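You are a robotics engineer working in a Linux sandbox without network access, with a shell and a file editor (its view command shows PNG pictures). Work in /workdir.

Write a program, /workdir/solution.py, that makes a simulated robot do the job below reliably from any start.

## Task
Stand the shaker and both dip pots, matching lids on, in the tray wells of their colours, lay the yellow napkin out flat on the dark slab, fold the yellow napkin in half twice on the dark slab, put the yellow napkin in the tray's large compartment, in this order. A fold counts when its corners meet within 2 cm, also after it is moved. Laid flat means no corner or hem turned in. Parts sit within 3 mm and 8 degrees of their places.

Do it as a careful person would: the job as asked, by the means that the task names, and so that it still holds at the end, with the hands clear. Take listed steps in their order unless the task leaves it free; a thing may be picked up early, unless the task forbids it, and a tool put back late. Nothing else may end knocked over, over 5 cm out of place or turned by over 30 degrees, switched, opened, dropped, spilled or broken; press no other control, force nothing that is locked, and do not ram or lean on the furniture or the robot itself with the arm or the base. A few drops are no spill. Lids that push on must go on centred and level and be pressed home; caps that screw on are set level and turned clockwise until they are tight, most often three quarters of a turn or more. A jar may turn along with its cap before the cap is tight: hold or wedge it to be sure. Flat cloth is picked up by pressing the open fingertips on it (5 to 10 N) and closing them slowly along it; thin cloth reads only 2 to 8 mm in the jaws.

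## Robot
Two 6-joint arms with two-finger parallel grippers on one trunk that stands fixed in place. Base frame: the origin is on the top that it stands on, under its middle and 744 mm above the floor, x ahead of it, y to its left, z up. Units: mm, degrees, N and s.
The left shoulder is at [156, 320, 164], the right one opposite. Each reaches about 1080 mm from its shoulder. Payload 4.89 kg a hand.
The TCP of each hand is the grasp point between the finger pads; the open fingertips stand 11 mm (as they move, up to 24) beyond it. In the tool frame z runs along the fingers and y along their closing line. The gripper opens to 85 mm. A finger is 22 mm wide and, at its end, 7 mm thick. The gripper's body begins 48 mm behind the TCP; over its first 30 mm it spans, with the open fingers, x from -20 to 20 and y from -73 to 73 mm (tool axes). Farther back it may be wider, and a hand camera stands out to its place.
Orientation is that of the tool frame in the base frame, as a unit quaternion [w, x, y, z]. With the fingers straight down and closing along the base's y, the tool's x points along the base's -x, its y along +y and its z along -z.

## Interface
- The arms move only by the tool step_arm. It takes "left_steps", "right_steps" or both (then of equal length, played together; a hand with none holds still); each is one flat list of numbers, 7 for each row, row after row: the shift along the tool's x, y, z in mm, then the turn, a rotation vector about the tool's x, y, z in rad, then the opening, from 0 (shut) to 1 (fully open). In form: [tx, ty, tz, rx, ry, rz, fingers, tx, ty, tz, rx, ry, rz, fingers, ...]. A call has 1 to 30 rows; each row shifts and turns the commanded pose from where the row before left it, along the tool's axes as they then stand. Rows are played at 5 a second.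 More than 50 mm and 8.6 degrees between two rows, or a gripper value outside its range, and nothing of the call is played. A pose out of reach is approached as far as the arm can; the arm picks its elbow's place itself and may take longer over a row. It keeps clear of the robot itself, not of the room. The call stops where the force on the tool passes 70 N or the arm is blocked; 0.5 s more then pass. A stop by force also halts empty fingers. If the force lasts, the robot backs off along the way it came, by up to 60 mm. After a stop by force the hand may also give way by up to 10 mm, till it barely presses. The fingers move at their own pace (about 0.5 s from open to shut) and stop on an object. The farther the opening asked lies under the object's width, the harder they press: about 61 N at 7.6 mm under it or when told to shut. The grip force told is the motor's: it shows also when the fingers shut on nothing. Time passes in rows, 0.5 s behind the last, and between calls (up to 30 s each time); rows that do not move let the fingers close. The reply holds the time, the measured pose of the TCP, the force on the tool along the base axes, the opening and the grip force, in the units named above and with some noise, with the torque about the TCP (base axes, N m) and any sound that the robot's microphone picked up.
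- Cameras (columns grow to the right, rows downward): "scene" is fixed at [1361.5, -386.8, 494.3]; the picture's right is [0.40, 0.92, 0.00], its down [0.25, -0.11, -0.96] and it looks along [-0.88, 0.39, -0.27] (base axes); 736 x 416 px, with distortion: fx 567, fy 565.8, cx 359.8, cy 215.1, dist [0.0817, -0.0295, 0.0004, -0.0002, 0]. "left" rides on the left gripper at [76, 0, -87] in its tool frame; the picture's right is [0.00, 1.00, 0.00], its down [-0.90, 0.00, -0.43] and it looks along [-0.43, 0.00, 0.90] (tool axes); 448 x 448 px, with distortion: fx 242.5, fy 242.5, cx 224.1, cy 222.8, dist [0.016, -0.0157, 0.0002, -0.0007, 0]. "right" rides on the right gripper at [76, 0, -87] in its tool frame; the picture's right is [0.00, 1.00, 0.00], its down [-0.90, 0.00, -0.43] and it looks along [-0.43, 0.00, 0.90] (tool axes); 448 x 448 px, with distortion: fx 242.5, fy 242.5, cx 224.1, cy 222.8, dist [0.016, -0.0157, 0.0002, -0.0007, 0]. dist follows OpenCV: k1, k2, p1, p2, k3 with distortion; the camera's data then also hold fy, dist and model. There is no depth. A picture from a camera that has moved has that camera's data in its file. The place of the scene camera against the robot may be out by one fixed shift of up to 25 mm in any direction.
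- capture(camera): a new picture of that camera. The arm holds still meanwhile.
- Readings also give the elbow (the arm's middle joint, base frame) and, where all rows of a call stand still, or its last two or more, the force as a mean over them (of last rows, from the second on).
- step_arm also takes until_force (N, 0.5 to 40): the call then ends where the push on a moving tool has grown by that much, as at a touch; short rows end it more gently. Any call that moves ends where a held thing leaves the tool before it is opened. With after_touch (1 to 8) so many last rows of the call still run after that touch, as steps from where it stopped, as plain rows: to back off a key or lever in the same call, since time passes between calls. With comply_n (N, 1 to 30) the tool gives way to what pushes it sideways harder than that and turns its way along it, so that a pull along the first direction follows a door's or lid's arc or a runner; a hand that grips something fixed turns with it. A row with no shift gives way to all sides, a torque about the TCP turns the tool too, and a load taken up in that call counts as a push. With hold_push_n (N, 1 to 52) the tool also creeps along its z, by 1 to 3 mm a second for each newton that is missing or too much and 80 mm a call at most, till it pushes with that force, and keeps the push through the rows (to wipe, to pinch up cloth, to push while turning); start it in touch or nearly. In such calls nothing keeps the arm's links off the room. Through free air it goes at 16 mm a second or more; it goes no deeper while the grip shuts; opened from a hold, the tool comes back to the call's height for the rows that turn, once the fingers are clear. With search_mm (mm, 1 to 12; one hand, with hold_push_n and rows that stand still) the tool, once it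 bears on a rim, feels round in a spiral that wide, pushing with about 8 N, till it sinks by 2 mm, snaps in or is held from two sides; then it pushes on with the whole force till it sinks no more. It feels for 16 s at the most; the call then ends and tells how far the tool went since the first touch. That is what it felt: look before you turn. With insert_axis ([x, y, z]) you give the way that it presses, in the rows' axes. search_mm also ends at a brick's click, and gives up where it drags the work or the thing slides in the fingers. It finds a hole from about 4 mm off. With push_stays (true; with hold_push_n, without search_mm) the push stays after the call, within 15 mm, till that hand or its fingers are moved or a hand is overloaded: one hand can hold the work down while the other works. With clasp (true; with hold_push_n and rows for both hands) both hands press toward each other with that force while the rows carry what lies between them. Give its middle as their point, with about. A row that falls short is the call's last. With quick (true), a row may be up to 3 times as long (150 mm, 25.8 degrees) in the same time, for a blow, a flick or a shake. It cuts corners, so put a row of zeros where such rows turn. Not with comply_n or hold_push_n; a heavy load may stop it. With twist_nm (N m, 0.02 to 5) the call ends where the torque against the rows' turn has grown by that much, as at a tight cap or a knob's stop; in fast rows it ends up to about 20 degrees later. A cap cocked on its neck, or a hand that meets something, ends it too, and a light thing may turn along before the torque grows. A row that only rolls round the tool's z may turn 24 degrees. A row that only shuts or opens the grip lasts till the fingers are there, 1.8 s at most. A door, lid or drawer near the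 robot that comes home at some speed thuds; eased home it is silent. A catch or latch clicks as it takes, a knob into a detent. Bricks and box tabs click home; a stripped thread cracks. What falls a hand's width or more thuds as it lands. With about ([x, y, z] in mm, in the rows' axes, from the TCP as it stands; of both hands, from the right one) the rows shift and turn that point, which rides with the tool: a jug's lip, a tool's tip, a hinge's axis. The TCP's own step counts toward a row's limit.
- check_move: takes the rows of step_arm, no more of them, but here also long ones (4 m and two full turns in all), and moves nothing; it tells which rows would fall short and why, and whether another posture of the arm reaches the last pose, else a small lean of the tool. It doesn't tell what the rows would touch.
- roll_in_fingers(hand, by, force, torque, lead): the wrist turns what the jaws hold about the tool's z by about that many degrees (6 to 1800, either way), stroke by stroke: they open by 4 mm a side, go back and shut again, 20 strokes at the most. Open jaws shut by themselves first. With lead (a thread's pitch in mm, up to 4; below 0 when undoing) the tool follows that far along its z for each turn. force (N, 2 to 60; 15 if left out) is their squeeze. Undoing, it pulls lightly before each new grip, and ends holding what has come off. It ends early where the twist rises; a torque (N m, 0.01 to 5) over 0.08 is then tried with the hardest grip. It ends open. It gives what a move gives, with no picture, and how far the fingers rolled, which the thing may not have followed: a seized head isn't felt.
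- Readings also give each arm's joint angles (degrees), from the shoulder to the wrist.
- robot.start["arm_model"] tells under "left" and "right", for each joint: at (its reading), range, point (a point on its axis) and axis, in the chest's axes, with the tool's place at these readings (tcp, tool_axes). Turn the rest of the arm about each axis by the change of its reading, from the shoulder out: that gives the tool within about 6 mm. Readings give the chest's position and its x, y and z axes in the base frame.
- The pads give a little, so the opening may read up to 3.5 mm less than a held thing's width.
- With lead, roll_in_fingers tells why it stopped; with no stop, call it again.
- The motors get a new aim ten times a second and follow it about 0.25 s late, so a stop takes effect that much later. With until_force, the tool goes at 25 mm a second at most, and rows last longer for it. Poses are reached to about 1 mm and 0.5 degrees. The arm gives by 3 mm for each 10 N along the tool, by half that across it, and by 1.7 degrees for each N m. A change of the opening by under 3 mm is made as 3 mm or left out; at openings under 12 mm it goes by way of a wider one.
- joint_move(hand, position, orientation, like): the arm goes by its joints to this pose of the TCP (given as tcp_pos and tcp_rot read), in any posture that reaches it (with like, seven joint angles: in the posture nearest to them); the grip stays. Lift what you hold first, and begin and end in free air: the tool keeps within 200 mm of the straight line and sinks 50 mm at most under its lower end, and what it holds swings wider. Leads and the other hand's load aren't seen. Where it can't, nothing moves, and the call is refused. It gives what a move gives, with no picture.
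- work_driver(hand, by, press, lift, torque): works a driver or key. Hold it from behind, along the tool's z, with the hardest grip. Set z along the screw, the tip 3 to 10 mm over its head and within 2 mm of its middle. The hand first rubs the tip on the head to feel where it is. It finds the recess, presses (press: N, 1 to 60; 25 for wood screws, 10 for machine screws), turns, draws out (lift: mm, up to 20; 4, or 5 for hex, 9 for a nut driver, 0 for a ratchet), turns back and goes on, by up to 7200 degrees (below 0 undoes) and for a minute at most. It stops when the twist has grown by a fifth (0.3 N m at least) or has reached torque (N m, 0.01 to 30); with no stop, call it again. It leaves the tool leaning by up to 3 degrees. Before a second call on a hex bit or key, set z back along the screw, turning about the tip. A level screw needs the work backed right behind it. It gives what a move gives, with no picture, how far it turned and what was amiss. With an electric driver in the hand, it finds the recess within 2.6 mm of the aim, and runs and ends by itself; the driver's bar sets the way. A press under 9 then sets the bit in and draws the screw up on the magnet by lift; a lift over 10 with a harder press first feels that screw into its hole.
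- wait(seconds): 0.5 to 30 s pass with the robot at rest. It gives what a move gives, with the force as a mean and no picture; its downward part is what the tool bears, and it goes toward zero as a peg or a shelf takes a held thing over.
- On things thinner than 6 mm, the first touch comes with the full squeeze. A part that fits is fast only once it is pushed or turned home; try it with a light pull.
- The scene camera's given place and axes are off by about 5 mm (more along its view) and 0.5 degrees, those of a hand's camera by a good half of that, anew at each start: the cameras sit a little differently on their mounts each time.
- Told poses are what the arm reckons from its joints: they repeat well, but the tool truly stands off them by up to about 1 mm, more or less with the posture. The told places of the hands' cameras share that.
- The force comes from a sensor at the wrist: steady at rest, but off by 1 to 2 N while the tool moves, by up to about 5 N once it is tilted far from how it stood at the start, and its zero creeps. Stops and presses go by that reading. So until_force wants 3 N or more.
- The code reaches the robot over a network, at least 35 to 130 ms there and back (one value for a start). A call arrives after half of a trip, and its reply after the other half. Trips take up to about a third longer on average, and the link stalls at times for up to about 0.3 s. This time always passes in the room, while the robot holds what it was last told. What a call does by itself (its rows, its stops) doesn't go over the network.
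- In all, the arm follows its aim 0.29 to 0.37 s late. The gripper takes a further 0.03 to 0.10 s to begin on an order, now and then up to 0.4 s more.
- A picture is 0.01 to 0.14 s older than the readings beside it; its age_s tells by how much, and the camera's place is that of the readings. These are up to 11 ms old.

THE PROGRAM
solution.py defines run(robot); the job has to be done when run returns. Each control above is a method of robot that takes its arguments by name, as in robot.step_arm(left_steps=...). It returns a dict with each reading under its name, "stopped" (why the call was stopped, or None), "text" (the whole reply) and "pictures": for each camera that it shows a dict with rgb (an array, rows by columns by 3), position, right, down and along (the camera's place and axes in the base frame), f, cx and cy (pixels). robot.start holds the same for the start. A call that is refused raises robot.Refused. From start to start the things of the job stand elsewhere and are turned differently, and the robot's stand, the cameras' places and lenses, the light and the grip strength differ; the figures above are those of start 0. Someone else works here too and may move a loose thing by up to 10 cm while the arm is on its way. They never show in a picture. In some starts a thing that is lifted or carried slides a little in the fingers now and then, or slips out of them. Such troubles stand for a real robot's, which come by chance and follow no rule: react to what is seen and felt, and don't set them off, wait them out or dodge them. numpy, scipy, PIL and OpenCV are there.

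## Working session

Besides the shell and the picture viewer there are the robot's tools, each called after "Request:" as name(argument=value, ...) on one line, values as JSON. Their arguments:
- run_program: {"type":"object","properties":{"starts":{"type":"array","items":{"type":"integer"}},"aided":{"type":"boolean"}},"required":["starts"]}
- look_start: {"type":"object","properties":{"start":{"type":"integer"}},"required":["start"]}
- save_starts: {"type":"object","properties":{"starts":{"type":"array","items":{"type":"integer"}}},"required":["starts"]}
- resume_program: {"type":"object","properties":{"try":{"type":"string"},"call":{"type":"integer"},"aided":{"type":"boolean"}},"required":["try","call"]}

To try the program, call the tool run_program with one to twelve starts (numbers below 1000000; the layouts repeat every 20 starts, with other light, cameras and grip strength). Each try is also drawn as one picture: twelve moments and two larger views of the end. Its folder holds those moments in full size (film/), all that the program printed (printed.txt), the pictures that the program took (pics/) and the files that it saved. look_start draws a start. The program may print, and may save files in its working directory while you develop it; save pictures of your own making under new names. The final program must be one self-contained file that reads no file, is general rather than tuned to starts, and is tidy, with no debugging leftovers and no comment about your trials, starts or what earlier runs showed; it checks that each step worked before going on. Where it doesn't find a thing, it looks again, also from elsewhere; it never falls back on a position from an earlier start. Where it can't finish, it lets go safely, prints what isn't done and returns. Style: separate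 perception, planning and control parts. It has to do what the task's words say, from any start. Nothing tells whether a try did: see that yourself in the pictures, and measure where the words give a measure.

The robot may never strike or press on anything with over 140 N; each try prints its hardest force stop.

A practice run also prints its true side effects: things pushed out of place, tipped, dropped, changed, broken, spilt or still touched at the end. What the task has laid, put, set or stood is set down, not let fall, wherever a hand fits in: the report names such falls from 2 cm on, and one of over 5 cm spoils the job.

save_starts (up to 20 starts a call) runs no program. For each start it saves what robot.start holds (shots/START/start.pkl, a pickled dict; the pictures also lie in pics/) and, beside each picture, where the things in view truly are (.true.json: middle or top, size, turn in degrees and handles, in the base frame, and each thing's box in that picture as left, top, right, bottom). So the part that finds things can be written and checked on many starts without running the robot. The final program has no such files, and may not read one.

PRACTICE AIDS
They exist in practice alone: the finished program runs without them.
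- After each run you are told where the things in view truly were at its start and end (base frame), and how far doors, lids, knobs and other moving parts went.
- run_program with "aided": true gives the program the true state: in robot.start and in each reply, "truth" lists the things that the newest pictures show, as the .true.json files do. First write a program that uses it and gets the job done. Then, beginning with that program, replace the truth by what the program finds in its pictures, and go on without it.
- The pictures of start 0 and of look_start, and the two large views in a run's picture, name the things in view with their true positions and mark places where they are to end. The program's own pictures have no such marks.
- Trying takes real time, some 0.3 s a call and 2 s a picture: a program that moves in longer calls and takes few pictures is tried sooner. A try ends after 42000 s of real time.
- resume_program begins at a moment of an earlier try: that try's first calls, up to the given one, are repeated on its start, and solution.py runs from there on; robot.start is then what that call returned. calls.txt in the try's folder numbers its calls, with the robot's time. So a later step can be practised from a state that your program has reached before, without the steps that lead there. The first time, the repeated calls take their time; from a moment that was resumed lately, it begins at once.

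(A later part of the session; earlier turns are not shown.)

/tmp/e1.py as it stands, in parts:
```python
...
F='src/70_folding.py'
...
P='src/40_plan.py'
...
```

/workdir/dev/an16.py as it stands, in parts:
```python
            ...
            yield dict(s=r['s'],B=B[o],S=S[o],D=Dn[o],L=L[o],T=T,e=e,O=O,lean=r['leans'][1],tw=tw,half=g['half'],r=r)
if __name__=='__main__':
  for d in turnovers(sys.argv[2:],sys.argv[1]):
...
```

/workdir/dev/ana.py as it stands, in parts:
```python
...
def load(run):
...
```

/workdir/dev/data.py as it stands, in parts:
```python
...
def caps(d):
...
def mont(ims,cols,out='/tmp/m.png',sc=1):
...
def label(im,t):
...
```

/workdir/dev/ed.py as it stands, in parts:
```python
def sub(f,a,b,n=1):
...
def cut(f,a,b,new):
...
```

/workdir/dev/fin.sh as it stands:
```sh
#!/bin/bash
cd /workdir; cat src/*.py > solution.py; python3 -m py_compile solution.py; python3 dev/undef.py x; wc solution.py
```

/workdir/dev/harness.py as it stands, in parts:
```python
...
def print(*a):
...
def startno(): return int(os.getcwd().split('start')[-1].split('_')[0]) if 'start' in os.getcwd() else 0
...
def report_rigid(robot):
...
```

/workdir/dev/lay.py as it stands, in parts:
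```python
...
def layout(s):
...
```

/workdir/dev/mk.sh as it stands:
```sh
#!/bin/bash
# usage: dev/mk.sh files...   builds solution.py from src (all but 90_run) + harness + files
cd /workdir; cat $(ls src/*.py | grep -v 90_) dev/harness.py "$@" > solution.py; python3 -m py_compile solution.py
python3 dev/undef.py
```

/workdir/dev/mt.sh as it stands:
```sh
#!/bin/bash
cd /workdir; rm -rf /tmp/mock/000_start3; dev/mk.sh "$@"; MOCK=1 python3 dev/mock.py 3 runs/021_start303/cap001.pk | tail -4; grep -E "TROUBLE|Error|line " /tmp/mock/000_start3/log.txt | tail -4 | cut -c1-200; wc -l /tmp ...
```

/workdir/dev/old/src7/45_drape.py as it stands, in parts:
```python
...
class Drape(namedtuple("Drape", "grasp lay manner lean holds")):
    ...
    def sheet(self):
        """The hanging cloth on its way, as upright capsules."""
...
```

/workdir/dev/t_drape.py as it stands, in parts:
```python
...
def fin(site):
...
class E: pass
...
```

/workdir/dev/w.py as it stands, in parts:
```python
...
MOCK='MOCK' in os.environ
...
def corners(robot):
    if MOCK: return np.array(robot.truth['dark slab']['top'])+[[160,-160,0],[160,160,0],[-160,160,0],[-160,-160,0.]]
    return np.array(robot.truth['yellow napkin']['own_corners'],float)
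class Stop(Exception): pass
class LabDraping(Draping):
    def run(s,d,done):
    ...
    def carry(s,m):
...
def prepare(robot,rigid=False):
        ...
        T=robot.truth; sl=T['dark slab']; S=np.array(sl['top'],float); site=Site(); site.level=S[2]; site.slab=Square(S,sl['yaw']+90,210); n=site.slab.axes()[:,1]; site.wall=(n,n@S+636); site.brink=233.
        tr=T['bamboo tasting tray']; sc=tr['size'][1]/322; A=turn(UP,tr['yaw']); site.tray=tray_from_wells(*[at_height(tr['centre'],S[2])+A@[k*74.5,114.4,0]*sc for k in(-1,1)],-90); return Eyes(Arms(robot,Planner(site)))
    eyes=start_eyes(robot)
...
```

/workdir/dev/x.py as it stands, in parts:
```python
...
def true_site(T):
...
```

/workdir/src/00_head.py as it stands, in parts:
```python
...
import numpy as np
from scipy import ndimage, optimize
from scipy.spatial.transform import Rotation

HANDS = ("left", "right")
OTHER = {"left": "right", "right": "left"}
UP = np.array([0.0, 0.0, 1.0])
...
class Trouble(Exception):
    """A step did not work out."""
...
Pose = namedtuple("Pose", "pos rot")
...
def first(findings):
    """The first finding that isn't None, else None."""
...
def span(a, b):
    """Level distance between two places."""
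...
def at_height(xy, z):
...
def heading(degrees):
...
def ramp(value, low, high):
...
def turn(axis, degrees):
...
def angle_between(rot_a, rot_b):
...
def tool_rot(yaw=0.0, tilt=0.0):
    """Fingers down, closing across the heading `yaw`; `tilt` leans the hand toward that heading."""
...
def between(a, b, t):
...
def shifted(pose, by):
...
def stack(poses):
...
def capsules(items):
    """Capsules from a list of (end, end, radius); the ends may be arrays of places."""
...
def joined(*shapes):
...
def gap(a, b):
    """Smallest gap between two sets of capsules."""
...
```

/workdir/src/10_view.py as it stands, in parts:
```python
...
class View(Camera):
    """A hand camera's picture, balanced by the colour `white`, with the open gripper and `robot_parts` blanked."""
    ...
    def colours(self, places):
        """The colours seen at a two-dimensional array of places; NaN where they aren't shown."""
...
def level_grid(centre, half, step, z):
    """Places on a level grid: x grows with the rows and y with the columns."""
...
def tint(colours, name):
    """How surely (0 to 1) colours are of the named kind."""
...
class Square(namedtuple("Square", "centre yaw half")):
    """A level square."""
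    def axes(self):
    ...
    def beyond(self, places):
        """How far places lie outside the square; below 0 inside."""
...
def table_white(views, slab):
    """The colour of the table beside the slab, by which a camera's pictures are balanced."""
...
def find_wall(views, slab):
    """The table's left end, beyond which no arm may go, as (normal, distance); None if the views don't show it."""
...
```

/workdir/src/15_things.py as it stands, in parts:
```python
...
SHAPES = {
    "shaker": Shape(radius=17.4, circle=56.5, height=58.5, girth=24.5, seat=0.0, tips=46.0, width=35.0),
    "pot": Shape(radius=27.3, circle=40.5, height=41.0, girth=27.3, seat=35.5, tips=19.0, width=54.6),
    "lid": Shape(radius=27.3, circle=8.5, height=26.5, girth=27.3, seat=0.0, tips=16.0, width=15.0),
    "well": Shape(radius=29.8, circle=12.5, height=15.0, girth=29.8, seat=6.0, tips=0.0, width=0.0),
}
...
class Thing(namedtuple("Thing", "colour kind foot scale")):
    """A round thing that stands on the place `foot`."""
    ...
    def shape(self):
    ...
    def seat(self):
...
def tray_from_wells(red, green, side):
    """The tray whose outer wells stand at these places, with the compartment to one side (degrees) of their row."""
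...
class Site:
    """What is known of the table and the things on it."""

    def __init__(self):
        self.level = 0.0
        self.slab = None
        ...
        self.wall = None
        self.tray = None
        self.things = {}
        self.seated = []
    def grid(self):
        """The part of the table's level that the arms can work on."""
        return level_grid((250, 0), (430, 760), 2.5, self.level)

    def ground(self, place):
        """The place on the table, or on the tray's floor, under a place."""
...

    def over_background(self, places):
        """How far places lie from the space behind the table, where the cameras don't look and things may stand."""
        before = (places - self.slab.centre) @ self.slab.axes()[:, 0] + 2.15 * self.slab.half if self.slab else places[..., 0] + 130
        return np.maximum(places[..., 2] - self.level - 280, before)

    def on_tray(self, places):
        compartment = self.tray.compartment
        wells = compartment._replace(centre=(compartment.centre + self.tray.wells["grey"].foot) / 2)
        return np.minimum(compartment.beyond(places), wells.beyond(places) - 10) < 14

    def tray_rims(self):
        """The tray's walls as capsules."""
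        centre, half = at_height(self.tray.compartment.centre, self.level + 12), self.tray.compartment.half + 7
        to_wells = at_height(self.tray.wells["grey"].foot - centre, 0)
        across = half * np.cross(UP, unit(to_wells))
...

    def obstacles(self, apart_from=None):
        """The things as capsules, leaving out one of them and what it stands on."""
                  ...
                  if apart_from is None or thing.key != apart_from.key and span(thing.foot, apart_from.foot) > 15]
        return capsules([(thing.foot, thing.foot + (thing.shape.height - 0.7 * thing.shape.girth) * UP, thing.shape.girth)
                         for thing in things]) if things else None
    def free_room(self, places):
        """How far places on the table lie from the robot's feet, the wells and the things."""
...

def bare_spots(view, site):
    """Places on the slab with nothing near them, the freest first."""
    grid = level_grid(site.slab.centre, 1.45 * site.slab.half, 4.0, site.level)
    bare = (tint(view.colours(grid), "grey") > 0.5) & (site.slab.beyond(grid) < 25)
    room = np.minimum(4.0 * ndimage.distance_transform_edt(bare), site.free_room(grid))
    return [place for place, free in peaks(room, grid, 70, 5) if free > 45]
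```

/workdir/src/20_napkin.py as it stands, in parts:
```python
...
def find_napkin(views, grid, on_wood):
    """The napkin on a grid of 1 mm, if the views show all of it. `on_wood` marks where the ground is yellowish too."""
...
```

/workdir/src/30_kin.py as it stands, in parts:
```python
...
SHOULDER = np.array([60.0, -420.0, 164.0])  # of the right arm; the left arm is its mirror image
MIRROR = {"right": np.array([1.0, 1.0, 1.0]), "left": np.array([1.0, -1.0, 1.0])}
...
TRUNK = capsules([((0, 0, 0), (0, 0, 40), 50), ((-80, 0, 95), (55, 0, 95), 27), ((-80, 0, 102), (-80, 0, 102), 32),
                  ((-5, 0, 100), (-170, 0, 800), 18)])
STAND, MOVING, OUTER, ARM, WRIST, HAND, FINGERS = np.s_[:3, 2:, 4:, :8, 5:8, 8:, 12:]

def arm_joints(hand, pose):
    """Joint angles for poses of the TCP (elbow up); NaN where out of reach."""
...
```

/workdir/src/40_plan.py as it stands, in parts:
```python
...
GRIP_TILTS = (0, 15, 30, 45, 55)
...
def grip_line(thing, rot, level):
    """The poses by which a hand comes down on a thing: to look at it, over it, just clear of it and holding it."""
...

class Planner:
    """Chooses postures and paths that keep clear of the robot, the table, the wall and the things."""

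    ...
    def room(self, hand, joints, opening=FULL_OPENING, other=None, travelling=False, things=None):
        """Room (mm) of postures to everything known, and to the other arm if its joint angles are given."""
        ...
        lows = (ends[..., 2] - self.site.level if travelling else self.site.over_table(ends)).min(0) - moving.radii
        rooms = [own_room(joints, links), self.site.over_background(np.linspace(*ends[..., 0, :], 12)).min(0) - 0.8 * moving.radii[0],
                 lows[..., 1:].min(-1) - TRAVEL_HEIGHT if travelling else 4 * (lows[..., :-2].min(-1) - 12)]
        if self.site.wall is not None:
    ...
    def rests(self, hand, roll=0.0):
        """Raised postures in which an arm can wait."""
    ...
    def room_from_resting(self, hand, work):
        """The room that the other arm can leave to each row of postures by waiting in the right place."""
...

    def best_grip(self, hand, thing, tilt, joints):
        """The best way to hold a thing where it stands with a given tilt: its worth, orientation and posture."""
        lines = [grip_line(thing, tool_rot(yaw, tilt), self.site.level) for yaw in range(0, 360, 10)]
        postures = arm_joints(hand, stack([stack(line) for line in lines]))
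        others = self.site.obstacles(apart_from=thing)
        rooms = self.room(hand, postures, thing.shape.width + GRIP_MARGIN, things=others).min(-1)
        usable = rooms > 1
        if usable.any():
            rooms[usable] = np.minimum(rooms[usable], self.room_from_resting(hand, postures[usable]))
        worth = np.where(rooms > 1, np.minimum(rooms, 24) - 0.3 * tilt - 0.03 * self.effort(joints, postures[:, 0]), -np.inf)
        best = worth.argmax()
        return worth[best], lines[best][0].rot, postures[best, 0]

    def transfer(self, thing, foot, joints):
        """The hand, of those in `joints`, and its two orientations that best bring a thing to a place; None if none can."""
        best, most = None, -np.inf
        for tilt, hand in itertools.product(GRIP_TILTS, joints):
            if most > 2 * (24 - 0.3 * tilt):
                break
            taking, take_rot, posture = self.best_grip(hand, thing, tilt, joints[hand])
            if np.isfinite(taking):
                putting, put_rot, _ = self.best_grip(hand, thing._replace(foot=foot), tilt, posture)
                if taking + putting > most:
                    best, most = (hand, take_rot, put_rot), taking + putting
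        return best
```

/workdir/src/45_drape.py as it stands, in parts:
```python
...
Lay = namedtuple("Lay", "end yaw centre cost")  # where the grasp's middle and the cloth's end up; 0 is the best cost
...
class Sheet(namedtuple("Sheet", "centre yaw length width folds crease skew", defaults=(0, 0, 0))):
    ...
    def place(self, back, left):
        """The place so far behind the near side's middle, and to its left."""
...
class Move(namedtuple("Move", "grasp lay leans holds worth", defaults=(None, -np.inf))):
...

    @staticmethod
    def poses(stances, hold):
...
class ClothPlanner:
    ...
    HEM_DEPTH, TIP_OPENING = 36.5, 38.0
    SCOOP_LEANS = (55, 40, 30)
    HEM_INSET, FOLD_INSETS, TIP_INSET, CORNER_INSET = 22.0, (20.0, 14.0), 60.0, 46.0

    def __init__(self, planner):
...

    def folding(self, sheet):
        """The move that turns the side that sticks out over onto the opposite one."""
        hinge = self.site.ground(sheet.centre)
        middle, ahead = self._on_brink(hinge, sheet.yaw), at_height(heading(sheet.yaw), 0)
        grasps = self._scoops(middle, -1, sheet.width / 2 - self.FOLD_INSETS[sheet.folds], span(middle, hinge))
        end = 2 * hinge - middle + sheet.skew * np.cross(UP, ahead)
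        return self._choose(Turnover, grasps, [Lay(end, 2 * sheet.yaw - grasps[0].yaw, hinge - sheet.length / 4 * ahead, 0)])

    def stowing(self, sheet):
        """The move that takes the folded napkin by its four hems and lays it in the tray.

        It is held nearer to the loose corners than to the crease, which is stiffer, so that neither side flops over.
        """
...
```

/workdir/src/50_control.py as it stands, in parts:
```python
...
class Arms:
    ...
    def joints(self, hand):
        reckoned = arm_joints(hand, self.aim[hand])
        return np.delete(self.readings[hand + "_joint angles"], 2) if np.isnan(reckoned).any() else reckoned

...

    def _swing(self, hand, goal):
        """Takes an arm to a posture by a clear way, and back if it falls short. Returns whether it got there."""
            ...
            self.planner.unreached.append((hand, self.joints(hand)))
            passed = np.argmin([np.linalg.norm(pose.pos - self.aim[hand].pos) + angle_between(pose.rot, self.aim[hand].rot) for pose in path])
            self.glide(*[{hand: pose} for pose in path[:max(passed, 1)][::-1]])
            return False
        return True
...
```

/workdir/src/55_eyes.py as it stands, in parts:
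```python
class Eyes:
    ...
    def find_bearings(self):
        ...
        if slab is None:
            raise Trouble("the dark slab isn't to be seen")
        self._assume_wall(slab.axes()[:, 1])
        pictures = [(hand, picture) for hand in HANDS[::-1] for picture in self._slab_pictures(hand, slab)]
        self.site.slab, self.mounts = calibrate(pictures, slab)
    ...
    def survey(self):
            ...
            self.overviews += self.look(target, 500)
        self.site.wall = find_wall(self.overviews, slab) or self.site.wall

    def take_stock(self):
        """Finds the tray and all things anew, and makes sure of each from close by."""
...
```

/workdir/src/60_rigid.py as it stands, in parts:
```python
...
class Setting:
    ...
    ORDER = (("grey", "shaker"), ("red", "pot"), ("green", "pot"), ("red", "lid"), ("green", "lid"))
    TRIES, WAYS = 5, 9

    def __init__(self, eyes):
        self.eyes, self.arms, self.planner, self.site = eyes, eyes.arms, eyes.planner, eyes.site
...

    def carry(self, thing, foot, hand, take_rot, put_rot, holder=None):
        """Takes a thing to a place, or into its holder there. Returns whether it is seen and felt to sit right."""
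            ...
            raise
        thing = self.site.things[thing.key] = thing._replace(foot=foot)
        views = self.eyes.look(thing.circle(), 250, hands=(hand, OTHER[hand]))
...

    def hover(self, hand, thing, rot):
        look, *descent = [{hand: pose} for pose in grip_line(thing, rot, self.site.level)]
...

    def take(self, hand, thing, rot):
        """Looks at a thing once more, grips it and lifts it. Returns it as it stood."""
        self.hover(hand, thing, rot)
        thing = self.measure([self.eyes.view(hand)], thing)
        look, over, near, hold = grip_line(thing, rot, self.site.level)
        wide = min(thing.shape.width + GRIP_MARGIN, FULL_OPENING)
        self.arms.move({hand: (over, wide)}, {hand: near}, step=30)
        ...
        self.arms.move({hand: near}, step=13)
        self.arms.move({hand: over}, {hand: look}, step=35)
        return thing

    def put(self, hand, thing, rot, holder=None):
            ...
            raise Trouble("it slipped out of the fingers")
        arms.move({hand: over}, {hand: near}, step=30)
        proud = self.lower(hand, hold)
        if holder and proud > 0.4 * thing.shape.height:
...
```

View /tmp/m.png

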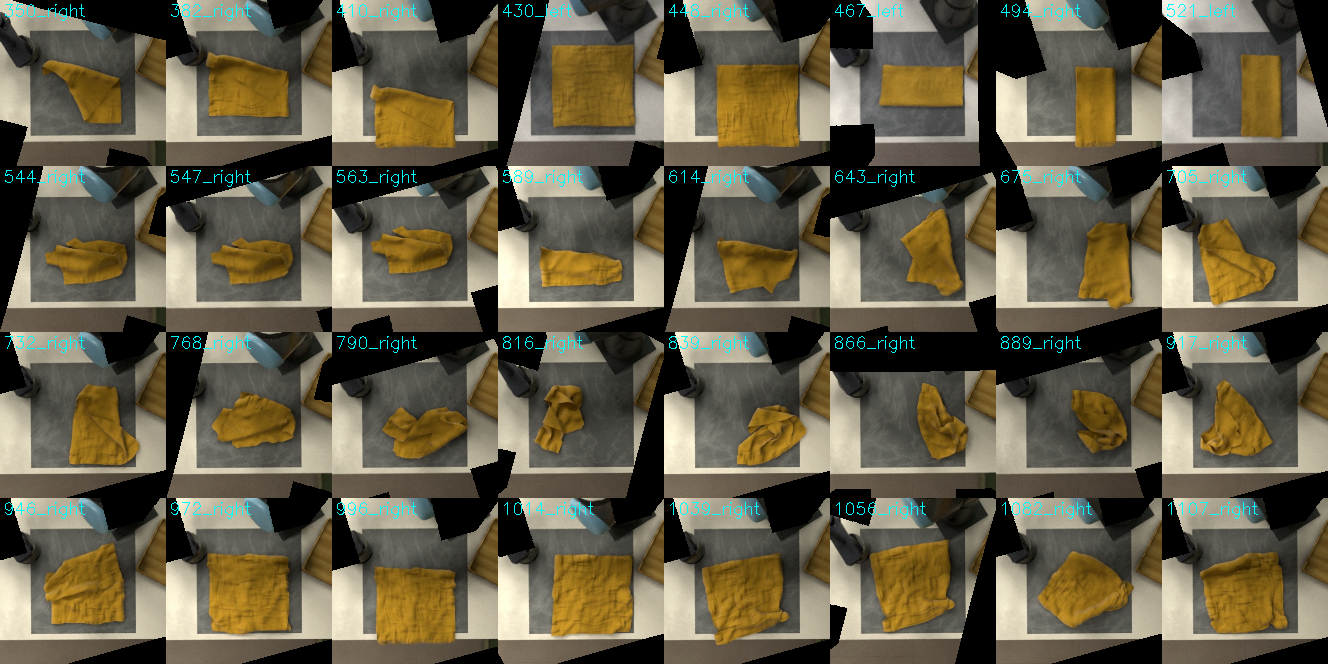

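```bash
cd /workdir/dev && cat > t_f3.py <<'E'
from t_drape import *
import json
site,st,T=true_site(0); site.slab=Square(np.array([222,125,-4.]),-32,210); site.level=-4; site.tray=tray_from_wells(np.array([436,631,-4.]),np.array([512,505,-4.]),-90); fin(site); sl=site.slab
print(site.tray.compartment)
def napk(n):
    f='../runs/038_start2160/pics/'+n; j=json.load(open(f+'.json')); j['rgb']=cv2.imread(f+'.png')[...,::-1]; v=View(j); v=View(j,white=table_white([v],sl)); g=level_grid(sl.centre,600,1.,-1); return find_napkin([v],g,site.on_tray(g))
e=E(); e.arms=None; e.site=site; e.planner=Planner(site); F=Folding(e); F.stage=2; F.side=324; P=ClothPlanner(e.planner)
n=napk('467_left'); F.creases=[sl.yaw]; m=first(F.moves(n)); print([(round(x.length),round(x.width)) for x in F.sheets(n)],type(m).__name__,np.round((m.lay.centre-sl.centre)@sl.axes()),round(m.lay.cost,1)); F.note(m)
n=napk('494_right')
for x in filter(P.sticks_out,F.sheets(n)):
    print('  a',np.round((at_height(x.centre,0)-sl.centre)@sl.axes()),round(x.yaw-sl.yaw,1),round(x.length),round(x.width),P.folding(x))
for left in range(-125,126,25):
    o=[]
    for w in (150,160,28):
        m=P.folding(P._at_brink(x._replace(width=w,length=324,skew=0),left)); o.append(m and (m.grasp.lean,round(m.worth-1.5*abs(m.grasp.lean)),m.leans,[(k[0],*h[1:]) for k,h in m.holds.items()]))
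    print(left,*o)
E
python3 t_f3.py
```

```text
Square(centre=array([340.38926174, 487.40939597,   1.92534976]), yaw=-148.90268711422056, half=108.63141234688887)
[(326, 160), (326, 157)] Slide [97. 61.  0.] -17.1
  a [97. 67.  4.] 0.1 318 159 Turnover(grasp=Grasp(middle=array([455.49969079,  58.98799755,  -4.        ]), yaw=148, half=np.float64(65.46375336744636), opening=85.0, hang=136.31979338198107, ahead=0, lean=-55), lay=Lay(end=array([223.54757616, 202.27528639,  -4.        ]), yaw=-211.7592010498047, centre=array([272.25520239, 172.95714689,  -4.        ]), cost=0), leans=(-20, -10), holds={'right': Hold(side=1, turn=-90, tilt=-15), 'left': Hold(side=-1, turn=-90, tilt=30)}, worth=np.float64(55.42008325616414))
-125 None None (-55, -11, (0, 10), [('r', -90, 30)])
-100 None None (-55, -5, (0, 10), [('r', -90, 30)])
-75 None None (-55, 1, (0, 10), [('r', -90, 15)])
-50 None None (-55, 8, (0, 40), [('r', -90, 0)])
-25 None None (-55, 3, (0, 10), [('r', -90, 0)])
0 None (-40, -34, (-20, -10), [('r', -90, 15), ('l', 90, -30)]) (-55, 1, (0, 25), [('l', 90, 30)])
25 (-40, -31, (-20, -10), [('r', -90, 0), ('l', 90, -30)]) (-55, -28, (-20, -10), [('r', -90, 0), ('l', -90, 30)]) (-55, 2, (0, 10), [('r', -90, 15)])
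50 (-55, -27, (-20, -10), [('r', -90, -15), ('l', -90, 30)]) (-55, -26, (-20, -10), [('r', -90, -15), ('l', -90, 30)]) (-55, 3, (0, 10), [('r', -90, 0)])
75 (-55, -30, (-20, -10), [('r', -90, -15), ('l', -90, 30)]) (-55, -25, (-20, -10), [('r', -90, -15), ('l', 90, -15)]) (-55, 4, (0, 10), [('r', -90, 0)])
100 (-40, -33, (-20, -10), [('r', -90, -30), ('l', 90, -15)]) (-55, -26, (-20, -10), [('r', -90, -15), ('l', 90, -15)]) (-55, 4, (0, 10), [('r', -90, 0)])
125 None None (-55, -2, (0, 25), [('r', -90, 30)])
```

```bash
cd /workdir && python3 - <<'E'
import glob,os
fs=sorted(int(os.path.basename(f).split('_')[0]) for f in glob.glob('runs/038_start2160/pics/*.png'))[3:]
L=open('runs/038_start2160/calls.txt').read().split('\n'); caps=[i for i,l in enumerate(L) if 'capture' in l]
print(len(fs),len(caps)); i=fs.index(494); print(' ; '.join(l.replace(' s ',' ').replace('step_arm','st') for l in L[caps[i]:caps[i+2]]))
E
grep -h "check" runs/03[4-7]*/log.txt | sed 's/[0-9.]\+/N/g' | cut -c1-170 | sort | uniq -c | sort -rn | head; grep -c "check " runs/03[5-7]*/log.txt | grep -v ":0"
```

```text
101 101
442 890.5 capture ; 443 893.9 st ; 444 898.0 st ; 445 901.5 st ; 446 901.6 check_move ; 447 904.5 st ; 448 906.0 st ; 449 911.8 st ; 450 911.9 check_move ; 451 914.9 st ; 452 918.5 st ; 453 918.5 check_move ; 454 920.7 st ; 455 921.7 wait ; 456 923.1 st ; 457 924.4 st ; 458 925.8 st ; 459 927.1 st ; 460 928.5 st ; 461 929.9 st ; 462 933.2 st ; 463 934.5 st ; 464 936.2 st ; 465 937.6 st ; 466 941.4 st ; 467 943.8 st ; 468 943.9 capture ; 469 952.3 st ; 470 956.6 st ; 471 956.7 check_move ; 472 958.8 st ; 473 959.9 wait ; 474 961.3 st ; 475 962.6 st ; 476 963.9 st ; 477 965.3 st ; 478 967.6 st ; 479 968.6 st ; 480 969.7 st ; 481 976.2 st ; 482 983.0 st ; 483 986.1 st ; 484 987.5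 st ; 485 989.0 st ; 486 990.9 st ; 487 992.5 st ; 488 994.8 st ; 489 1000.6 st
      3    check right hand would fall short: row N (row N: the arm would meet the other arm; short by N mm and N degrees; another posture of the arm reaches the last pose)
      2    check right hand would fall short: row N, N (row N: the arm would meet the robot's body; short by N mm and N degrees; no clear posture reaches the last pose from here;
      2    check left hand would fall short: row N (row N: the arm would meet the robot's body; short by N mm and N degrees; no clear posture reaches the last pose from here; it 
      1    check right hand would fall short: row N, N, N, N (row N: the arm would meet the robot's body; short by N mm and N degrees; another posture of the arm reaches the last
      1    check right hand would fall short: row N, N, N (row N: the arm would meet the robot's body; short by N mm and N degrees; another posture of the arm reaches the last po
      1    check right hand would fall short: row N, N, N (row N: the arm would meet the other arm; short by N mm and N degrees; another posture of the arm reaches the last pose)
      1    check right hand would fall short: row N, N (row N: the arm would meet the robot's body; short by N mm and N degrees; another posture of the arm reaches the last pose)
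      1    check left hand would fall short: row N, N, N, N, N (row N: the arm would meet the robot's body; short by N mm and N degrees; another posture of the arm reaches the la
      1    check left hand would fall short: row N (row N: the arm would meet the robot's body; short by N mm and N degrees; another posture of the arm reaches the last pose)
runs/035_start1680/log.txt:1
runs/035_start1824/log.txt:1
runs/035_start1846/log.txt:2
runs/035_start1893/log.txt:1
runs/037_start2039/log.txt:1
runs/037_start2112/log.txt:2
```

```bash
cd /workdir
sed -n 1,12p src/40_plan.py; cat dev/m_rigid.py; cat dev/rg.sh
```

```text
TRAVEL_HEIGHT = 125.0
GRIP_TILTS = (0, 15, 30, 45, 55)
GRIP_MARGIN = 24.0


def grip_line(thing, rot, level):
    """The poses by which a hand comes down on a thing: to look at it, over it, just clear of it and holding it."""
    shape, along = thing.shape, rot[:, 2]
    pad = thing.foot + (shape.tips + 11 * abs(rot[2, 0]) - 10 * along[2]) * UP
    hold = pad - (tip_reach(shape.width) - 10) * along
def main(robot):
    global measure_thing, bare_spots
    eyes=prepare(robot); site=eyes.site; T=robot.truth
    for h in HANDS: print('pics',len(list(eyes._slab_pictures(h,site.slab))))
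    for n,k in {'pepper shaker':('grey','shaker'),'salsa pot':('red','pot'),'guacamole pot':('green','pot'),'salsa pot lid':('red','lid'),'guacamole pot lid':('green','lid')}.items(): site.things[k]=Thing(*k,at_height(T[n]['centre'],site.level),site.tray.scale)
    eyes.take_stock=lambda:None; Setting.holds=lambda *a:True; bare_spots=lambda v,s:[s.slab.centre+s.slab.axes()@[120,-120,0]]
    def measure_thing(v,t): print('ob',round(np.degrees(np.arccos(unit(v.origin-t.circle())[2])))); return t
    low=Setting.lower; Setting.lower=lambda s,*a:low(s,*a)*0+5
    print('left',Setting(eyes).run())
grep -E "^(${2:-RIGID|grey|red|green|napkin|put|nudge|CAL})" /workdir/runs/$1_*/log.txt | sed "s/.*_start//; s/.log.txt//; s/put ('\(...\)[a-z]*', '\(.\)[a-z]*') \(.\)[a-z]* /\1\2 \3/; s/ False//; s/ True/ T/; s/nudge/n/" | cut -c1-130 | awk -F: '{if($1!=p){printf "\n%s:",$1;p=$1}; $1=""; printf "%s |",$0}' | cut -c1-${3:-900}; echo
```

```bash
cd /workdir && cat > /tmp/e.py <<'E'
import sys; sys.path.insert(0,'/workdir/dev')
from ed import *
f='src/40_plan.py'
sub(f,'''TRAVEL_HEIGHT = 125.0
''','''TRAVEL_HEIGHT = 125.0
CARRY_HEIGHT = 42.0  # just clear of the tray's walls and the napkin, so that a thing that slips out doesn't fall far
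''')
sub(f,'''GRIP_MARGIN = 24.0
''','''GRIP_YAWS = range(0, 360, 10)
GRIP_MARGIN = 24.0

Transfer = namedtuple("Transfer", "hand way")
''')
sub(f,'''class Planner:
''','''def cheapest_way(tolls, lengths, start, goal):
    """The cells of the cheapest way through a grid of tolls, whose last axis closes on itself; None if there is none.

    Cells are given by their flat indices; `lengths` tells how long the steps between cells are.
    """
    cells, tolls = np.arange(tolls.size).reshape(tolls.shape), tolls.ravel()
    ends = np.array([np.roll(cells, step, (0, 1, 2)).ravel() for step in itertools.product((-1, 0, 1), repeat=3) if step > (0, 0, 0)])
    starts, ends = (side[np.isfinite(tolls + tolls[ends])] for side in np.broadcast_arrays(cells.ravel(), ends))
    graph = sparse.csr_matrix((lengths(starts, ends) * (tolls[starts] + tolls[ends]), (starts, ends)), (tolls.size,) * 2)
    costs, onward = csgraph.dijkstra(graph, directed=False, indices=goal, return_predecessors=True)
    way = [start]
    while onward[way[-1]] >= 0:
        way.append(onward[way[-1]])
    return way if np.isfinite(costs[start]) else None


class Planner:
''')
s=open('/workdir/'+f).read(); i=s.index('    def best_grip(')
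s=s[:i]+'''    def best_grip(self, hand, thing, tilt, joints):
        """The best way to hold a thing where it stands with a given tilt: its worth, the number of its yaw, its posture."""
        lines = [grip_line(thing, tool_rot(yaw, tilt), self.site.level) for yaw in GRIP_YAWS]
        postures = arm_joints(hand, stack([stack(line) for line in lines]))
        rooms = self.room(hand, postures, thing.shape.width + GRIP_MARGIN, things=self.site.obstacles(thing)).min(-1)
        usable = rooms > 1
        if usable.any():
            rooms[usable] = np.minimum(rooms[usable], self.room_from_resting(hand, postures[usable]))
        worth = np.where(rooms > 1, np.minimum(rooms, 24) - 0.3 * tilt - 0.03 * self.effort(joints, postures[:, 0]), -np.inf)
        best = worth.argmax()
        return worth[best], best, np.nan_to_num(postures[best, 0])

    def transfer(self, thing, foot, joints):
        """The best transfer of a thing to a place by one of the hands in `joints`; None if there is none."""
        options = []
        for tilt, hand in itertools.product(GRIP_TILTS, joints):
            taking, take_yaw, posture = self.best_grip(hand, thing, tilt, joints[hand])
            putting, put_yaw, _ = self.best_grip(hand, thing._replace(foot=foot), tilt, posture)
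            options.append((taking + putting, hand, tilt, take_yaw, put_yaw))
        return first(self.low_way(thing, foot, *option) for worth, *option in sorted(options, reverse=True) if np.isfinite(worth))

    def low_way(self, thing, foot, hand, tilt, take_yaw, put_yaw):
        """The transfer that keeps a thing upright, low, clear of the others and, where it can, over the bare table."""
        site, steps, spare = self.site, int(span(thing.foot, foot) / 42) + 1, 9
        along = at_height(foot - thing.foot, 0) / steps
        ahead, aside = np.mgrid[-spare:steps + spare + 1, -spare:spare + 1][..., None]
        feet = thing.foot + ahead * along + aside * np.cross(UP, along)
        ramps = [end[2] + 26 - 0.4 * np.maximum(np.linalg.norm((feet - end)[..., :2], axis=-1) - 85, 0) for end in (thing.foot, foot)]
        feet[..., 2] = np.maximum(np.maximum(*ramps), site.level + CARRY_HEIGHT)
        holds = stack([grip_line(thing, tool_rot(yaw, tilt), site.level)[-1] for yaw in GRIP_YAWS])
        places, others = feet[..., None, :] + holds.pos - thing.foot, site.obstacles(thing, thing._replace(foot=foot))
        postures = arm_joints(hand, Pose(places, holds.rot))
        rooms = np.minimum(self.room(hand, postures), 2 * gap(capsules([(feet, feet + 30 * UP, thing.shape.girth)]), joined(FEET, others))[..., None])
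        usable = rooms > 0
        rooms[usable] = np.minimum(rooms[usable], self.room(hand, postures[usable], thing.shape.width, self.rests(OTHER[hand])[0], things=others))
        ends = np.ravel_multi_index(((spare, spare + steps), (spare, spare), (take_yaw, put_yaw)), rooms.shape)
        rooms.flat[ends] = 5
        tolls = np.where(rooms > 1, 1 + 5 * ramp(rooms, 40, 0) ** 2 + site.hazard(feet)[..., None], np.inf)
        places, postures = places.reshape(-1, 3), postures.reshape(-1, 6)

        def lengths(a, b):
            effort = self.effort(postures[a], postures[b])
            return np.where(effort < 35, np.hypot(np.linalg.norm(places[a] - places[b], axis=-1), 3 * effort), np.inf)

        way = cheapest_way(tolls, lengths, *ends)
        return way and Transfer(hand, [Pose(places[cell], holds.rot[cell % len(GRIP_YAWS)]) for cell in way])
'''
open('/workdir/'+f,'w').write(s)
sub('src/00_head.py','from scipy import ndimage, optimize\n','from scipy import ndimage, optimize, sparse\nfrom scipy.sparse import csgraph\n')
sub('src/30_kin.py','STAND, MOVING,','FEET = joined(TRUNK, capsules([(SHOULDER * mirror * [1, 1, 0], SHOULDER * mirror, 75) for mirror in MIRROR.values()]))\nSTAND, MOVING,')
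f='src/15_things.py'
cut(f,'    def over_background','    def on_tray','''    def over_background(self, places):
        """How far places lie from the space behind the table and to its right, where furniture may stand."""
        if self.slab is None:
            return np.maximum(places[..., 2] - 280, places[..., 0] + 130)
        ahead, left, up = np.moveaxis((places - self.slab.centre) @ self.slab.axes(), -1, 0)
        return np.maximum(up - 280, np.minimum(ahead + 2.15 * self.slab.half, left + 3.2 * self.slab.half))

    def hazard(self, places):
        """How bad it is if a thing falls onto places: not at all on the bare table, most near its edge."""
        cells = np.moveaxis(places[..., :2] - self.grid()[0, 0, :2], -1, 0) / self.CELL
        to_brink = self.brink - (places - self.slab.centre) @ self.slab.axes()[:, 0]
        return 4 * ramp(ndimage.map_coordinates(self.bare, cells, order=1), 50, 20) + 6 * ramp(to_brink, 90, 40) + 20 * (to_brink < 20)

''')
cut(f,'    def obstacles','        return capsules([(thing.foot','''    def obstacles(self, *apart_from):
        """The things as capsules, leaving out some of them and what these stand on."""
        things = [thing for thing in self.things.values()
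                  if all(thing.key != other.key and span(thing.foot, other.foot) > 15 for other in apart_from)]
''')
sub(f,'''        self.tray = None
        self.things = {}''','''        self.bare = None  # for each cell of the grid, how far the bare table reaches round it
        self.tray = None
        self.things = {}''')
sub(f,'''    def __init__(self):
        self.level = 0.0''','''    CELL = 2.5

    def __init__(self):
        self.level = 0.0''')
sub(f,"(430, 760), 2.5, self.level)","(430, 760), self.CELL, self.level)")
sub(f,'''def bare_spots(view, site):''','''def bare_reach(views, grid):
    """For each cell of a grid, how far it is to the nearest thing on the table. Each view hides other parts of the table."""
    bare = np.nan_to_num(np.fmax.reduce([tint(view.colours(grid), "grey") for view in views])) > 0.5
    return (grid[1, 0, 0] - grid[0, 0, 0]) * ndimage.distance_transform_edt(ndimage.binary_closing(bare))


def bare_spots(view, site):''')
cut(f,'    bare = (tint(view.colours(grid), "grey") > 0.5) &','    return [place for place, free','''    room = np.min([bare_reach([view], grid), 25 - site.slab.beyond(grid), site.free_room(grid)], axis=0)
''')
f='src/55_eyes.py'
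sub(f,'''        self.site.wall = find_wall(self.overviews, slab) or self.site.wall
''','''        self.site.wall = find_wall(self.overviews, slab) or self.site.wall
        self.site.bare = bare_reach(self.overviews, self.site.grid())
''')
sub(f,'''        self._assume_wall(slab.axes()[:, 1])
''','''        self.site.slab = slab
        self._assume_wall(slab.axes()[:, 1])
''')
sub('src/40_plan.py',"self.site.over_background(np.linspace(*ends[..., 0, :], 12)).min(0) - 0.8 * moving.radii[0],","self.site.over_background(np.linspace(*ends[..., 0, :], 12)).min(0) - 0.8 * moving.radii[0],\n                 (self.site.over_background(ends).min(0) - 0.8 * moving.radii).min(-1),")
E
python3 /tmp/e.py; cat dev/ed.py; cat > dev/t_plan.py <<'E'
import sys,time; sys.path.insert(0,'dev'); from data import *; from lay import layout
G=src(); globals().update(G)
N={'pepper shaker':('grey','shaker'),'salsa pot':('red','pot'),'guacamole pot':('green','pot'),'salsa pot lid':('red','lid'),'guacamole pot lid':('green','lid')}
def true_site(s):
    T,st=layout(s); sl=T.get('dark slab',{'top':[282,66,-5],'yaw':-95}); S=np.array(sl['top'],float); site=Site(); site.level=S[2]; site.slab=Square(S,sl['yaw']+90,210); n=site.slab.axes()[:,1]; site.wall=(n,n@S+636)
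    tr=T['bamboo tasting tray']; sc=tr['size'][1]/322; A=turn(UP,tr['yaw']); site.tray=tray_from_wells(*[at_height(tr['centre'],S[2])+A@[k*74.5,114.4,0]*sc for k in(-1,1)],-90)
    for n,k in N.items(): site.things[k]=Thing(*k,at_height(T[n]['centre'],S[2]),sc)
    g=site.grid(); m=np.uint8(~site.on_tray(g)&(site.free_room(g)>0)); cv2.fillConvexPoly(m,cv2.convexHull(np.int32((np.array(T['yellow napkin']['own_corners'])-g[0,0])[:,1::-1]/2.5)),0); site.bare=2.5*ndimage.distance_transform_edt(m); site.brink=233.
    return site,st,T
if __name__=='__main__':
  ims=[]
  for s in eval(sys.argv[1]):
    site,st,T=true_site(s); pl=Planner(site); J={h:np.delete(st[h+'_joint angles'],2) for h in HANDS}; o=[]; t0=time.time(); im=np.repeat(np.uint8(255-90*(site.bare==0)-60*((site.grid()-site.slab.centre)@site.slab.axes()[:,0]>233))[...,None],3,2)
    def f(p):
        if not p: return 'NONE'
        cv2.polylines(im,[np.int32((stack(p.way).pos-site.grid()[0,0])[:,1::-1]/2.5)],False,{'grey':(0,0,0),'red':(255,0,0),'green':(0,160,0)}[k[0]],2)
        return '%s%d:%d'%(p.hand[0],round(np.degrees(np.arccos(min(1,-p.way[0].rot[2,2])))),len(p.way))
    for k in N.values():
        th=site.things[k]; goal=(site.things[k[0],'pot'] if k[1]=='lid' else site.tray.wells[k[0]]).seat(); p=pl.transfer(th,goal,J)
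        sp=site.slab.centre+site.slab.axes()@[120,-120,0]
        o.append(f(p) if p else f(pl.transfer(th,sp,J))+'>'+f(pl.transfer(th._replace(foot=sp),goal,J))); site.things[k]=th._replace(foot=goal)
    print(s,*o,'%.1fs'%(time.time()-t0),flush=True); ims.append(label(im,s))
  mont(ims,4,'/tmp/m%d.png'%s,sc=.5)
E
(python3 dev/t_plan.py 'range(0,8)' > /tmp/a 2>&1 & python3 dev/t_plan.py 'range(12,20)' > /tmp/b 2>&1; wait); cat /tmp/a /tmp/b
```

```text
def sub(f,a,b,n=1):
    f='/workdir/'+f; s=open(f).read(); assert a in s,(f,a); open(f,'w').write(s.replace(a,b,n))
def cut(f,a,b,new):
    f='/workdir/'+f; s=open(f).read(); i=s.index(a); j=s.index(b,i) if b else len(s); open(f,'w').write(s[:i]+new+s[j:])
0 r30:12>l0:18 l30:26 r45:23 l15:22 l0:21 10.8s
1 r15:17 r0:22 l15:18 r0:16 r15:14 13.2s
2 r15:20 r0:17 r30:24 l0:18 r45:18 10.8s
3 l45:23 l45:15 l15:20 l45:16 l15:27 10.8s
4 r0:17 r15:19 r15:19 l45:18 r15:25 11.7s
5 r0:17 r0:21 r0:23 r45:20 r15:18 8.9s
6 r15:22 l30:16 r15:20 r45:18 r30:18 11.5s
7 r0:18 l0:15 r0:16 r0:14 r45:14 9.8s
12 l0:20 l0:18 r0:16 l0:20 r0:15 10.9s
13 l0:17 l0:19 r30:18 l0:22 l0:22 11.1s
14 r45:24 r15:12>l30:21 r30:25 l30:21 r30:22 9.8s
15 r15:17 r0:22 l15:19 r0:22 l0:19 11.8s
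16 r45:16 r30:22 r0:21 l15:20 r0:17 9.4s
17 r0:17 l0:17 r0:23 l0:19 r0:15 11.6s
18 r0:20 r30:20 r15:20 r45:17 r30:20 8.5s
19 r15:21 r30:19 l15:27 r30:21 r30:27 7.6s
```

```bash
cd /workdir && python3 -c "
import cv2,numpy as np
cv2.imwrite('/tmp/m.png',np.vstack([cv2.imread('/tmp/m7.png'),cv2.imread('/tmp/m19.png')]))"
```

```text
(no output)
```

View /tmp/m.png

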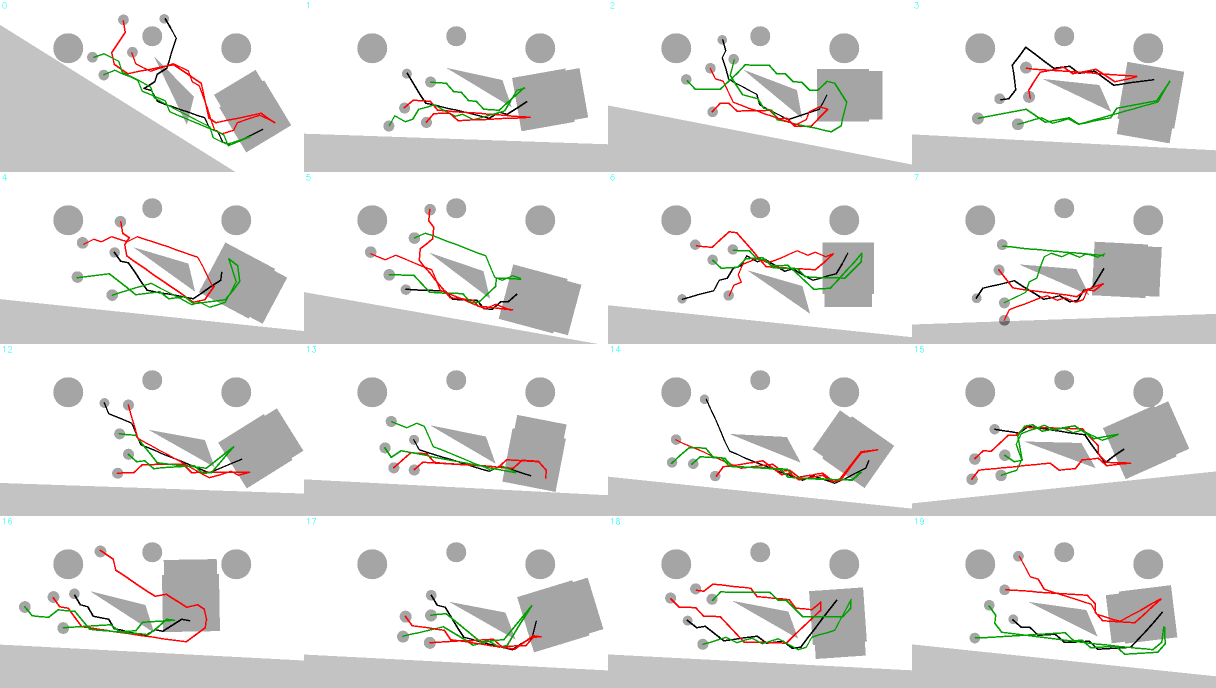

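```bash
cd /workdir && cat > /tmp/e.py <<'E'
import sys; sys.path.insert(0,'/workdir/dev')
from ed import *
f='src/40_plan.py'
sub(f,"CARRY_HEIGHT = 42.0  # just clear of the tray's walls and the napkin, so that a thing that slips out doesn't fall far","CARRY_HEIGHT = 46.0  # just clear of the pots, so that a thing that slips out doesn't fall far")
sub(f,"site.level + CARRY_HEIGHT)","site.level + CARRY_HEIGHT * thing.scale)")
f='src/50_control.py'
sub(f,'''            passed = np.argmin([np.linalg.norm(pose.pos - self.aim[hand].pos) + angle_between(pose.rot, self.aim[hand].rot) for pose in path])
            self.glide(*[{hand: pose} for pose in path[:max(passed, 1)][::-1]])
''','''            self.back_along(hand, path, 45)
''')
sub(f,'''    def _swing(self''','''    def back_along(self, hand, path, step):
        """Takes a hand that has stopped on a path back to its first pose."""
        aim = self.aim[hand]
        passed = np.argmin([np.linalg.norm(pose.pos - aim.pos) + angle_between(pose.rot, aim.rot) for pose in path])
        self.glide(*[{hand: pose} for pose in path[:max(passed, 1)][::-1]], step=step)

    def _swing(self''')
f='src/60_rigid.py'
sub(f,"    TRIES, WAYS = 5, 9\n","    TRIES, WAYS = 5, 9\n    PACE = 30\n")
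cut(f,"    def carry(self","        thing = self.site.things[thing.key] = thing._replace(foot=foot)",'''    def carry(self, thing, foot, hand, way, holder=None):
        """Takes a thing to a place, or into its holder there. Returns whether it is seen and felt to sit right."""
        if holder:
            self.hover(hand, thing._replace(foot=foot), way[-1:])
            foot = self.measure([self.eyes.view(hand)], holder).seat()
        thing = self.take(hand, thing, way)
        try:
            self.arms.move(*[{hand: pose} for pose in way], step=self.PACE)
            proud = self.put(hand, thing._replace(foot=foot), way[-1].rot, holder)
        except Trouble:
            if self.holds(hand, thing):
                self.arms.back_along(hand, way, self.PACE)
                self.put(hand, thing, way[0].rot)
            raise
''')
cut(f,"    def hover(self","    @staticmethod",'''    def hover(self, hand, thing, way):
        """Brings a hand to look at a thing, from where it can come down on it and go on along a way."""
        look, *descent = grip_line(thing, way[0].rot, self.site.level)
        self.arms.travel({hand: look}, [{hand: pose} for pose in descent + way[::len(way) // 26 + 1]])

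''')
sub(f,'''    def take(self, hand, thing, rot):
        """Looks at a thing once more, grips it and lifts it. Returns it as it stood."""
        self.hover(hand, thing, rot)
        thing = self.measure([self.eyes.view(hand)], thing)
        look, over, near, hold = grip_line(thing, rot, self.site.level)
''','''    def take(self, hand, thing, way):
        """Looks at a thing once more, grips it and lifts it. Returns it as it stood."""
        self.hover(hand, thing, way)
        thing = self.measure([self.eyes.view(hand)], thing)
        look, over, near, hold = grip_line(thing, way[0].rot, self.site.level)
''')
sub(f,"        self.arms.move({hand: over}, {hand: look}, step=35)\n","")
sub(f,"        arms.move({hand: over}, {hand: near}, step=30)\n","        arms.move({hand: near})\n")
f='src/45_drape.py'
cut(f,"    def folding(self","    def stowing(self",'''    def folding(self, sheet):
        """The move that turns the side that sticks out over onto the opposite one. At a pinch, one hand folds it again."""
        ahead, options = at_height(heading(sheet.yaw), 0), []
        both, one = (sheet.width / 2 - self.FOLD_INSETS[sheet.folds], 0, 0), (0, sheet.crease * (self.LONE_INSET - sheet.width / 2), self.LONE_COST)
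        for half, aside, cost in (both, one) if sheet.folds else (both,):
            hinge = self.site.ground(sheet.place(sheet.length / 2, aside))
            middle, centre = self._on_brink(hinge, sheet.yaw), self.site.ground(sheet.place(0.75 * sheet.length, 0))
            end = 2 * hinge - middle + sheet.skew * np.cross(UP, ahead)
            options += [(grasp, Lay(end, 2 * sheet.yaw - grasp.yaw, centre, cost)) for grasp in self._scoops(middle, -1, half, span(middle, hinge))]
        return self._choose_among(Turnover, options)

''')
sub(f,"    SCOOP_LEANS = (55, 40, 30)\n","    SCOOP_LEANS = (55, 40, 30)\n    LONE_INSET, LONE_COST = 60.0, 35.0\n")
sub('dev/w.py',"-90); return Eyes(Arms(robot,Planner(site)))","-90); site.bare=99.*~site.on_tray(site.grid()); return Eyes(Arms(robot,Planner(site)))")
E
python3 /tmp/e.py; dev/mk.sh dev/w.py dev/m_rigid.py; MOCK=1 python3 dev/mock.py 3 | tail -8; grep -vE "^  #|^ob|^nudge" /tmp/mock/000_start3/log.txt | tail; python3 - <<'E'
import pickle,glob
c=pickle.load(open(sorted(glob.glob('/workdir/runs/032_start1112/cap*.pk'))[-3],'rb')); 
for f in sorted(glob.glob('/workdir/runs/032_start1112/cap*.pk'))[::-1]:
    c=pickle.load(open(f,'rb'))
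    if 'pepper shaker' in c['truth']: print(c['truth']['pepper shaker']); break
E
```

```text
UNDEFINED carry put_rot
EXC     print("put", thing.key, hand, round(np.degrees(np.arcsin(put_rot[2, 0]))), round(proud, 1), round(span(thing.foot, foot), 1), thing.kind == "lid" and sits_level(*views, thing))  # DEBUG
                                                             ^^^^^^^
NameError: name 'put_rot' is not defined

mock done 3 94
    ~~~~~~~~~~^^^^^
  File "/workdir/solution.py", line 1939, in bring
    elif self.carry(thing, holder.seat(), *plan, holder):
         ~~~~~~~~~~^^^^^^^^^^^^^^^^^^^^^^^^^^^^^^^^^^^^^
  File "/workdir/solution.py", line 1975, in carry
    print("put", thing.key, hand, round(np.degrees(np.arcsin(put_rot[2, 0]))), round(proud, 1), round(span(thing.foot, foot), 1), thing.kind == "lid" and sits_level(*views, thing))  # DEBUG
                                                             ^^^^^^^
NameError: name 'put_rot' is not defined

real 3
{'name': 'pepper shaker', 'centre': [111.0, -269.0, 14.0], 'size': [49.0, 49.0, 59.0], 'yaw': -148.0, 'tilt': 98, 'foot_top_z': [-22.0, 51.0]}
```

```bash
cd /workdir && sed -i 's/put_rot\[2, 0\]/way[0].rot[2, 0]/' src/60_rigid.py && cat > dev/drop.py <<'E'
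NM={('grey','shaker'):'pepper shaker',('red','pot'):'salsa pot',('green','pot'):'guacamole pot',('red','lid'):'salsa pot lid',('green','lid'):'guacamole pot lid'}
class Dropping(Setting):
    TRIES=2; ON_TRAY=.75; HIGH=0
    def __init__(s,eyes):
        Setting.__init__(s,eyes); s.dropped=set(); s.rng=np.random.default_rng(startno()); move=s.arms.move; stock=eyes.take_stock; s.way=None
        def mv(*st,**k):
            way,s.way=s.way,None
            if way is None: return move(*st,**k)
            h=next(iter(st[0])); on=[i for i,p in enumerate(way) if s.site.on_tray(p.pos)]; i=s.rng.choice(on if on and s.rng.random()<s.ON_TRAY else range(1,len(way)))
            p=shifted(between(way[i-1],way[i],s.rng.random()),s.HIGH*UP); move(*st[:i-1],{h:p},{h:(shifted(p,.7*(way[i].pos-way[i-1].pos)),s.arms.width(h)+8)},**k); raise Trouble('let fall')
        def st():
            stock(); T=s.arms.robot.truth
            for k in s.dropped-set(s.site.seated):
                t=T[NM[k]]; f=s.site.things.get(k); c=s.site.tray.compartment
                print('DROP',*k,'cap',s.arms.robot.npic,'tilt',t['tilt'],'z',round(t['centre'][2]-s.site.level-SHAPES[k[1]].height*s.site.tray.scale/2),'at',np.round((t['centre']-c.centre)@c.axes())[:2],'found',f and round(span(f.foot,t['centre']),1))
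        s.arms.move=mv; eyes.take_stock=st
    def take(s,hand,thing,way):
        t=Setting.take(s,hand,thing,way)
        if t.key not in s.dropped: s.dropped.add(t.key); s.way=way
        return t
E
cat > dev/e46.py <<'E'
class F46(LabFolding):
    LOOKS=11
    def after(s,was,st,nap):
        if s.n>s.LOOKS or st>=3 or was==2 and st<2: raise Stop
def main(robot):
    k=startno()//20%12; eyes=prepare(robot)
    if not MOCK: del eyes.THINGS; eyes.take_stock()
    F=F46(eyes); ClothPlanner.LONE_COST=-60; ClothPlanner.LONE_INSET=F.var['li']=(50,72)[k%2]
    try: print('left',F.run())
    except Stop: pass
    if not MOCK: print('left',Dropping(eyes).run()); report_rigid(robot)
E
sed -i 's/Setting(eyes).run/Dropping(eyes).run/' dev/m_rigid.py; dev/mk.sh dev/w.py dev/drop.py dev/m_rigid.py; MOCK=1 python3 dev/mock.py 3 | tail -8; grep -vE "^  #|^ob|^nudge" /tmp/mock/000_start3/log.txt | tail -8; dev/mt.sh dev/w.py dev/drop.py dev/e46.py
```

```text
mock done 3 1145
put ('green', 'lid') left 15 5.0 0.0 False
put ('green', 'lid') left 15 5.0 0.0 False
put ('green', 'lid') left 15 5.0 0.0 False
put ('green', 'lid') left 15 5.0 0.0 False
put ('green', 'lid') left 15 5.0 0.0 False
green lid: it doesn't come home
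left [('red', 'lid'), ('green', 'lid')]
real 81
mock done 3 319
12 /tmp/mock/000_start3/rec.jsonl
```

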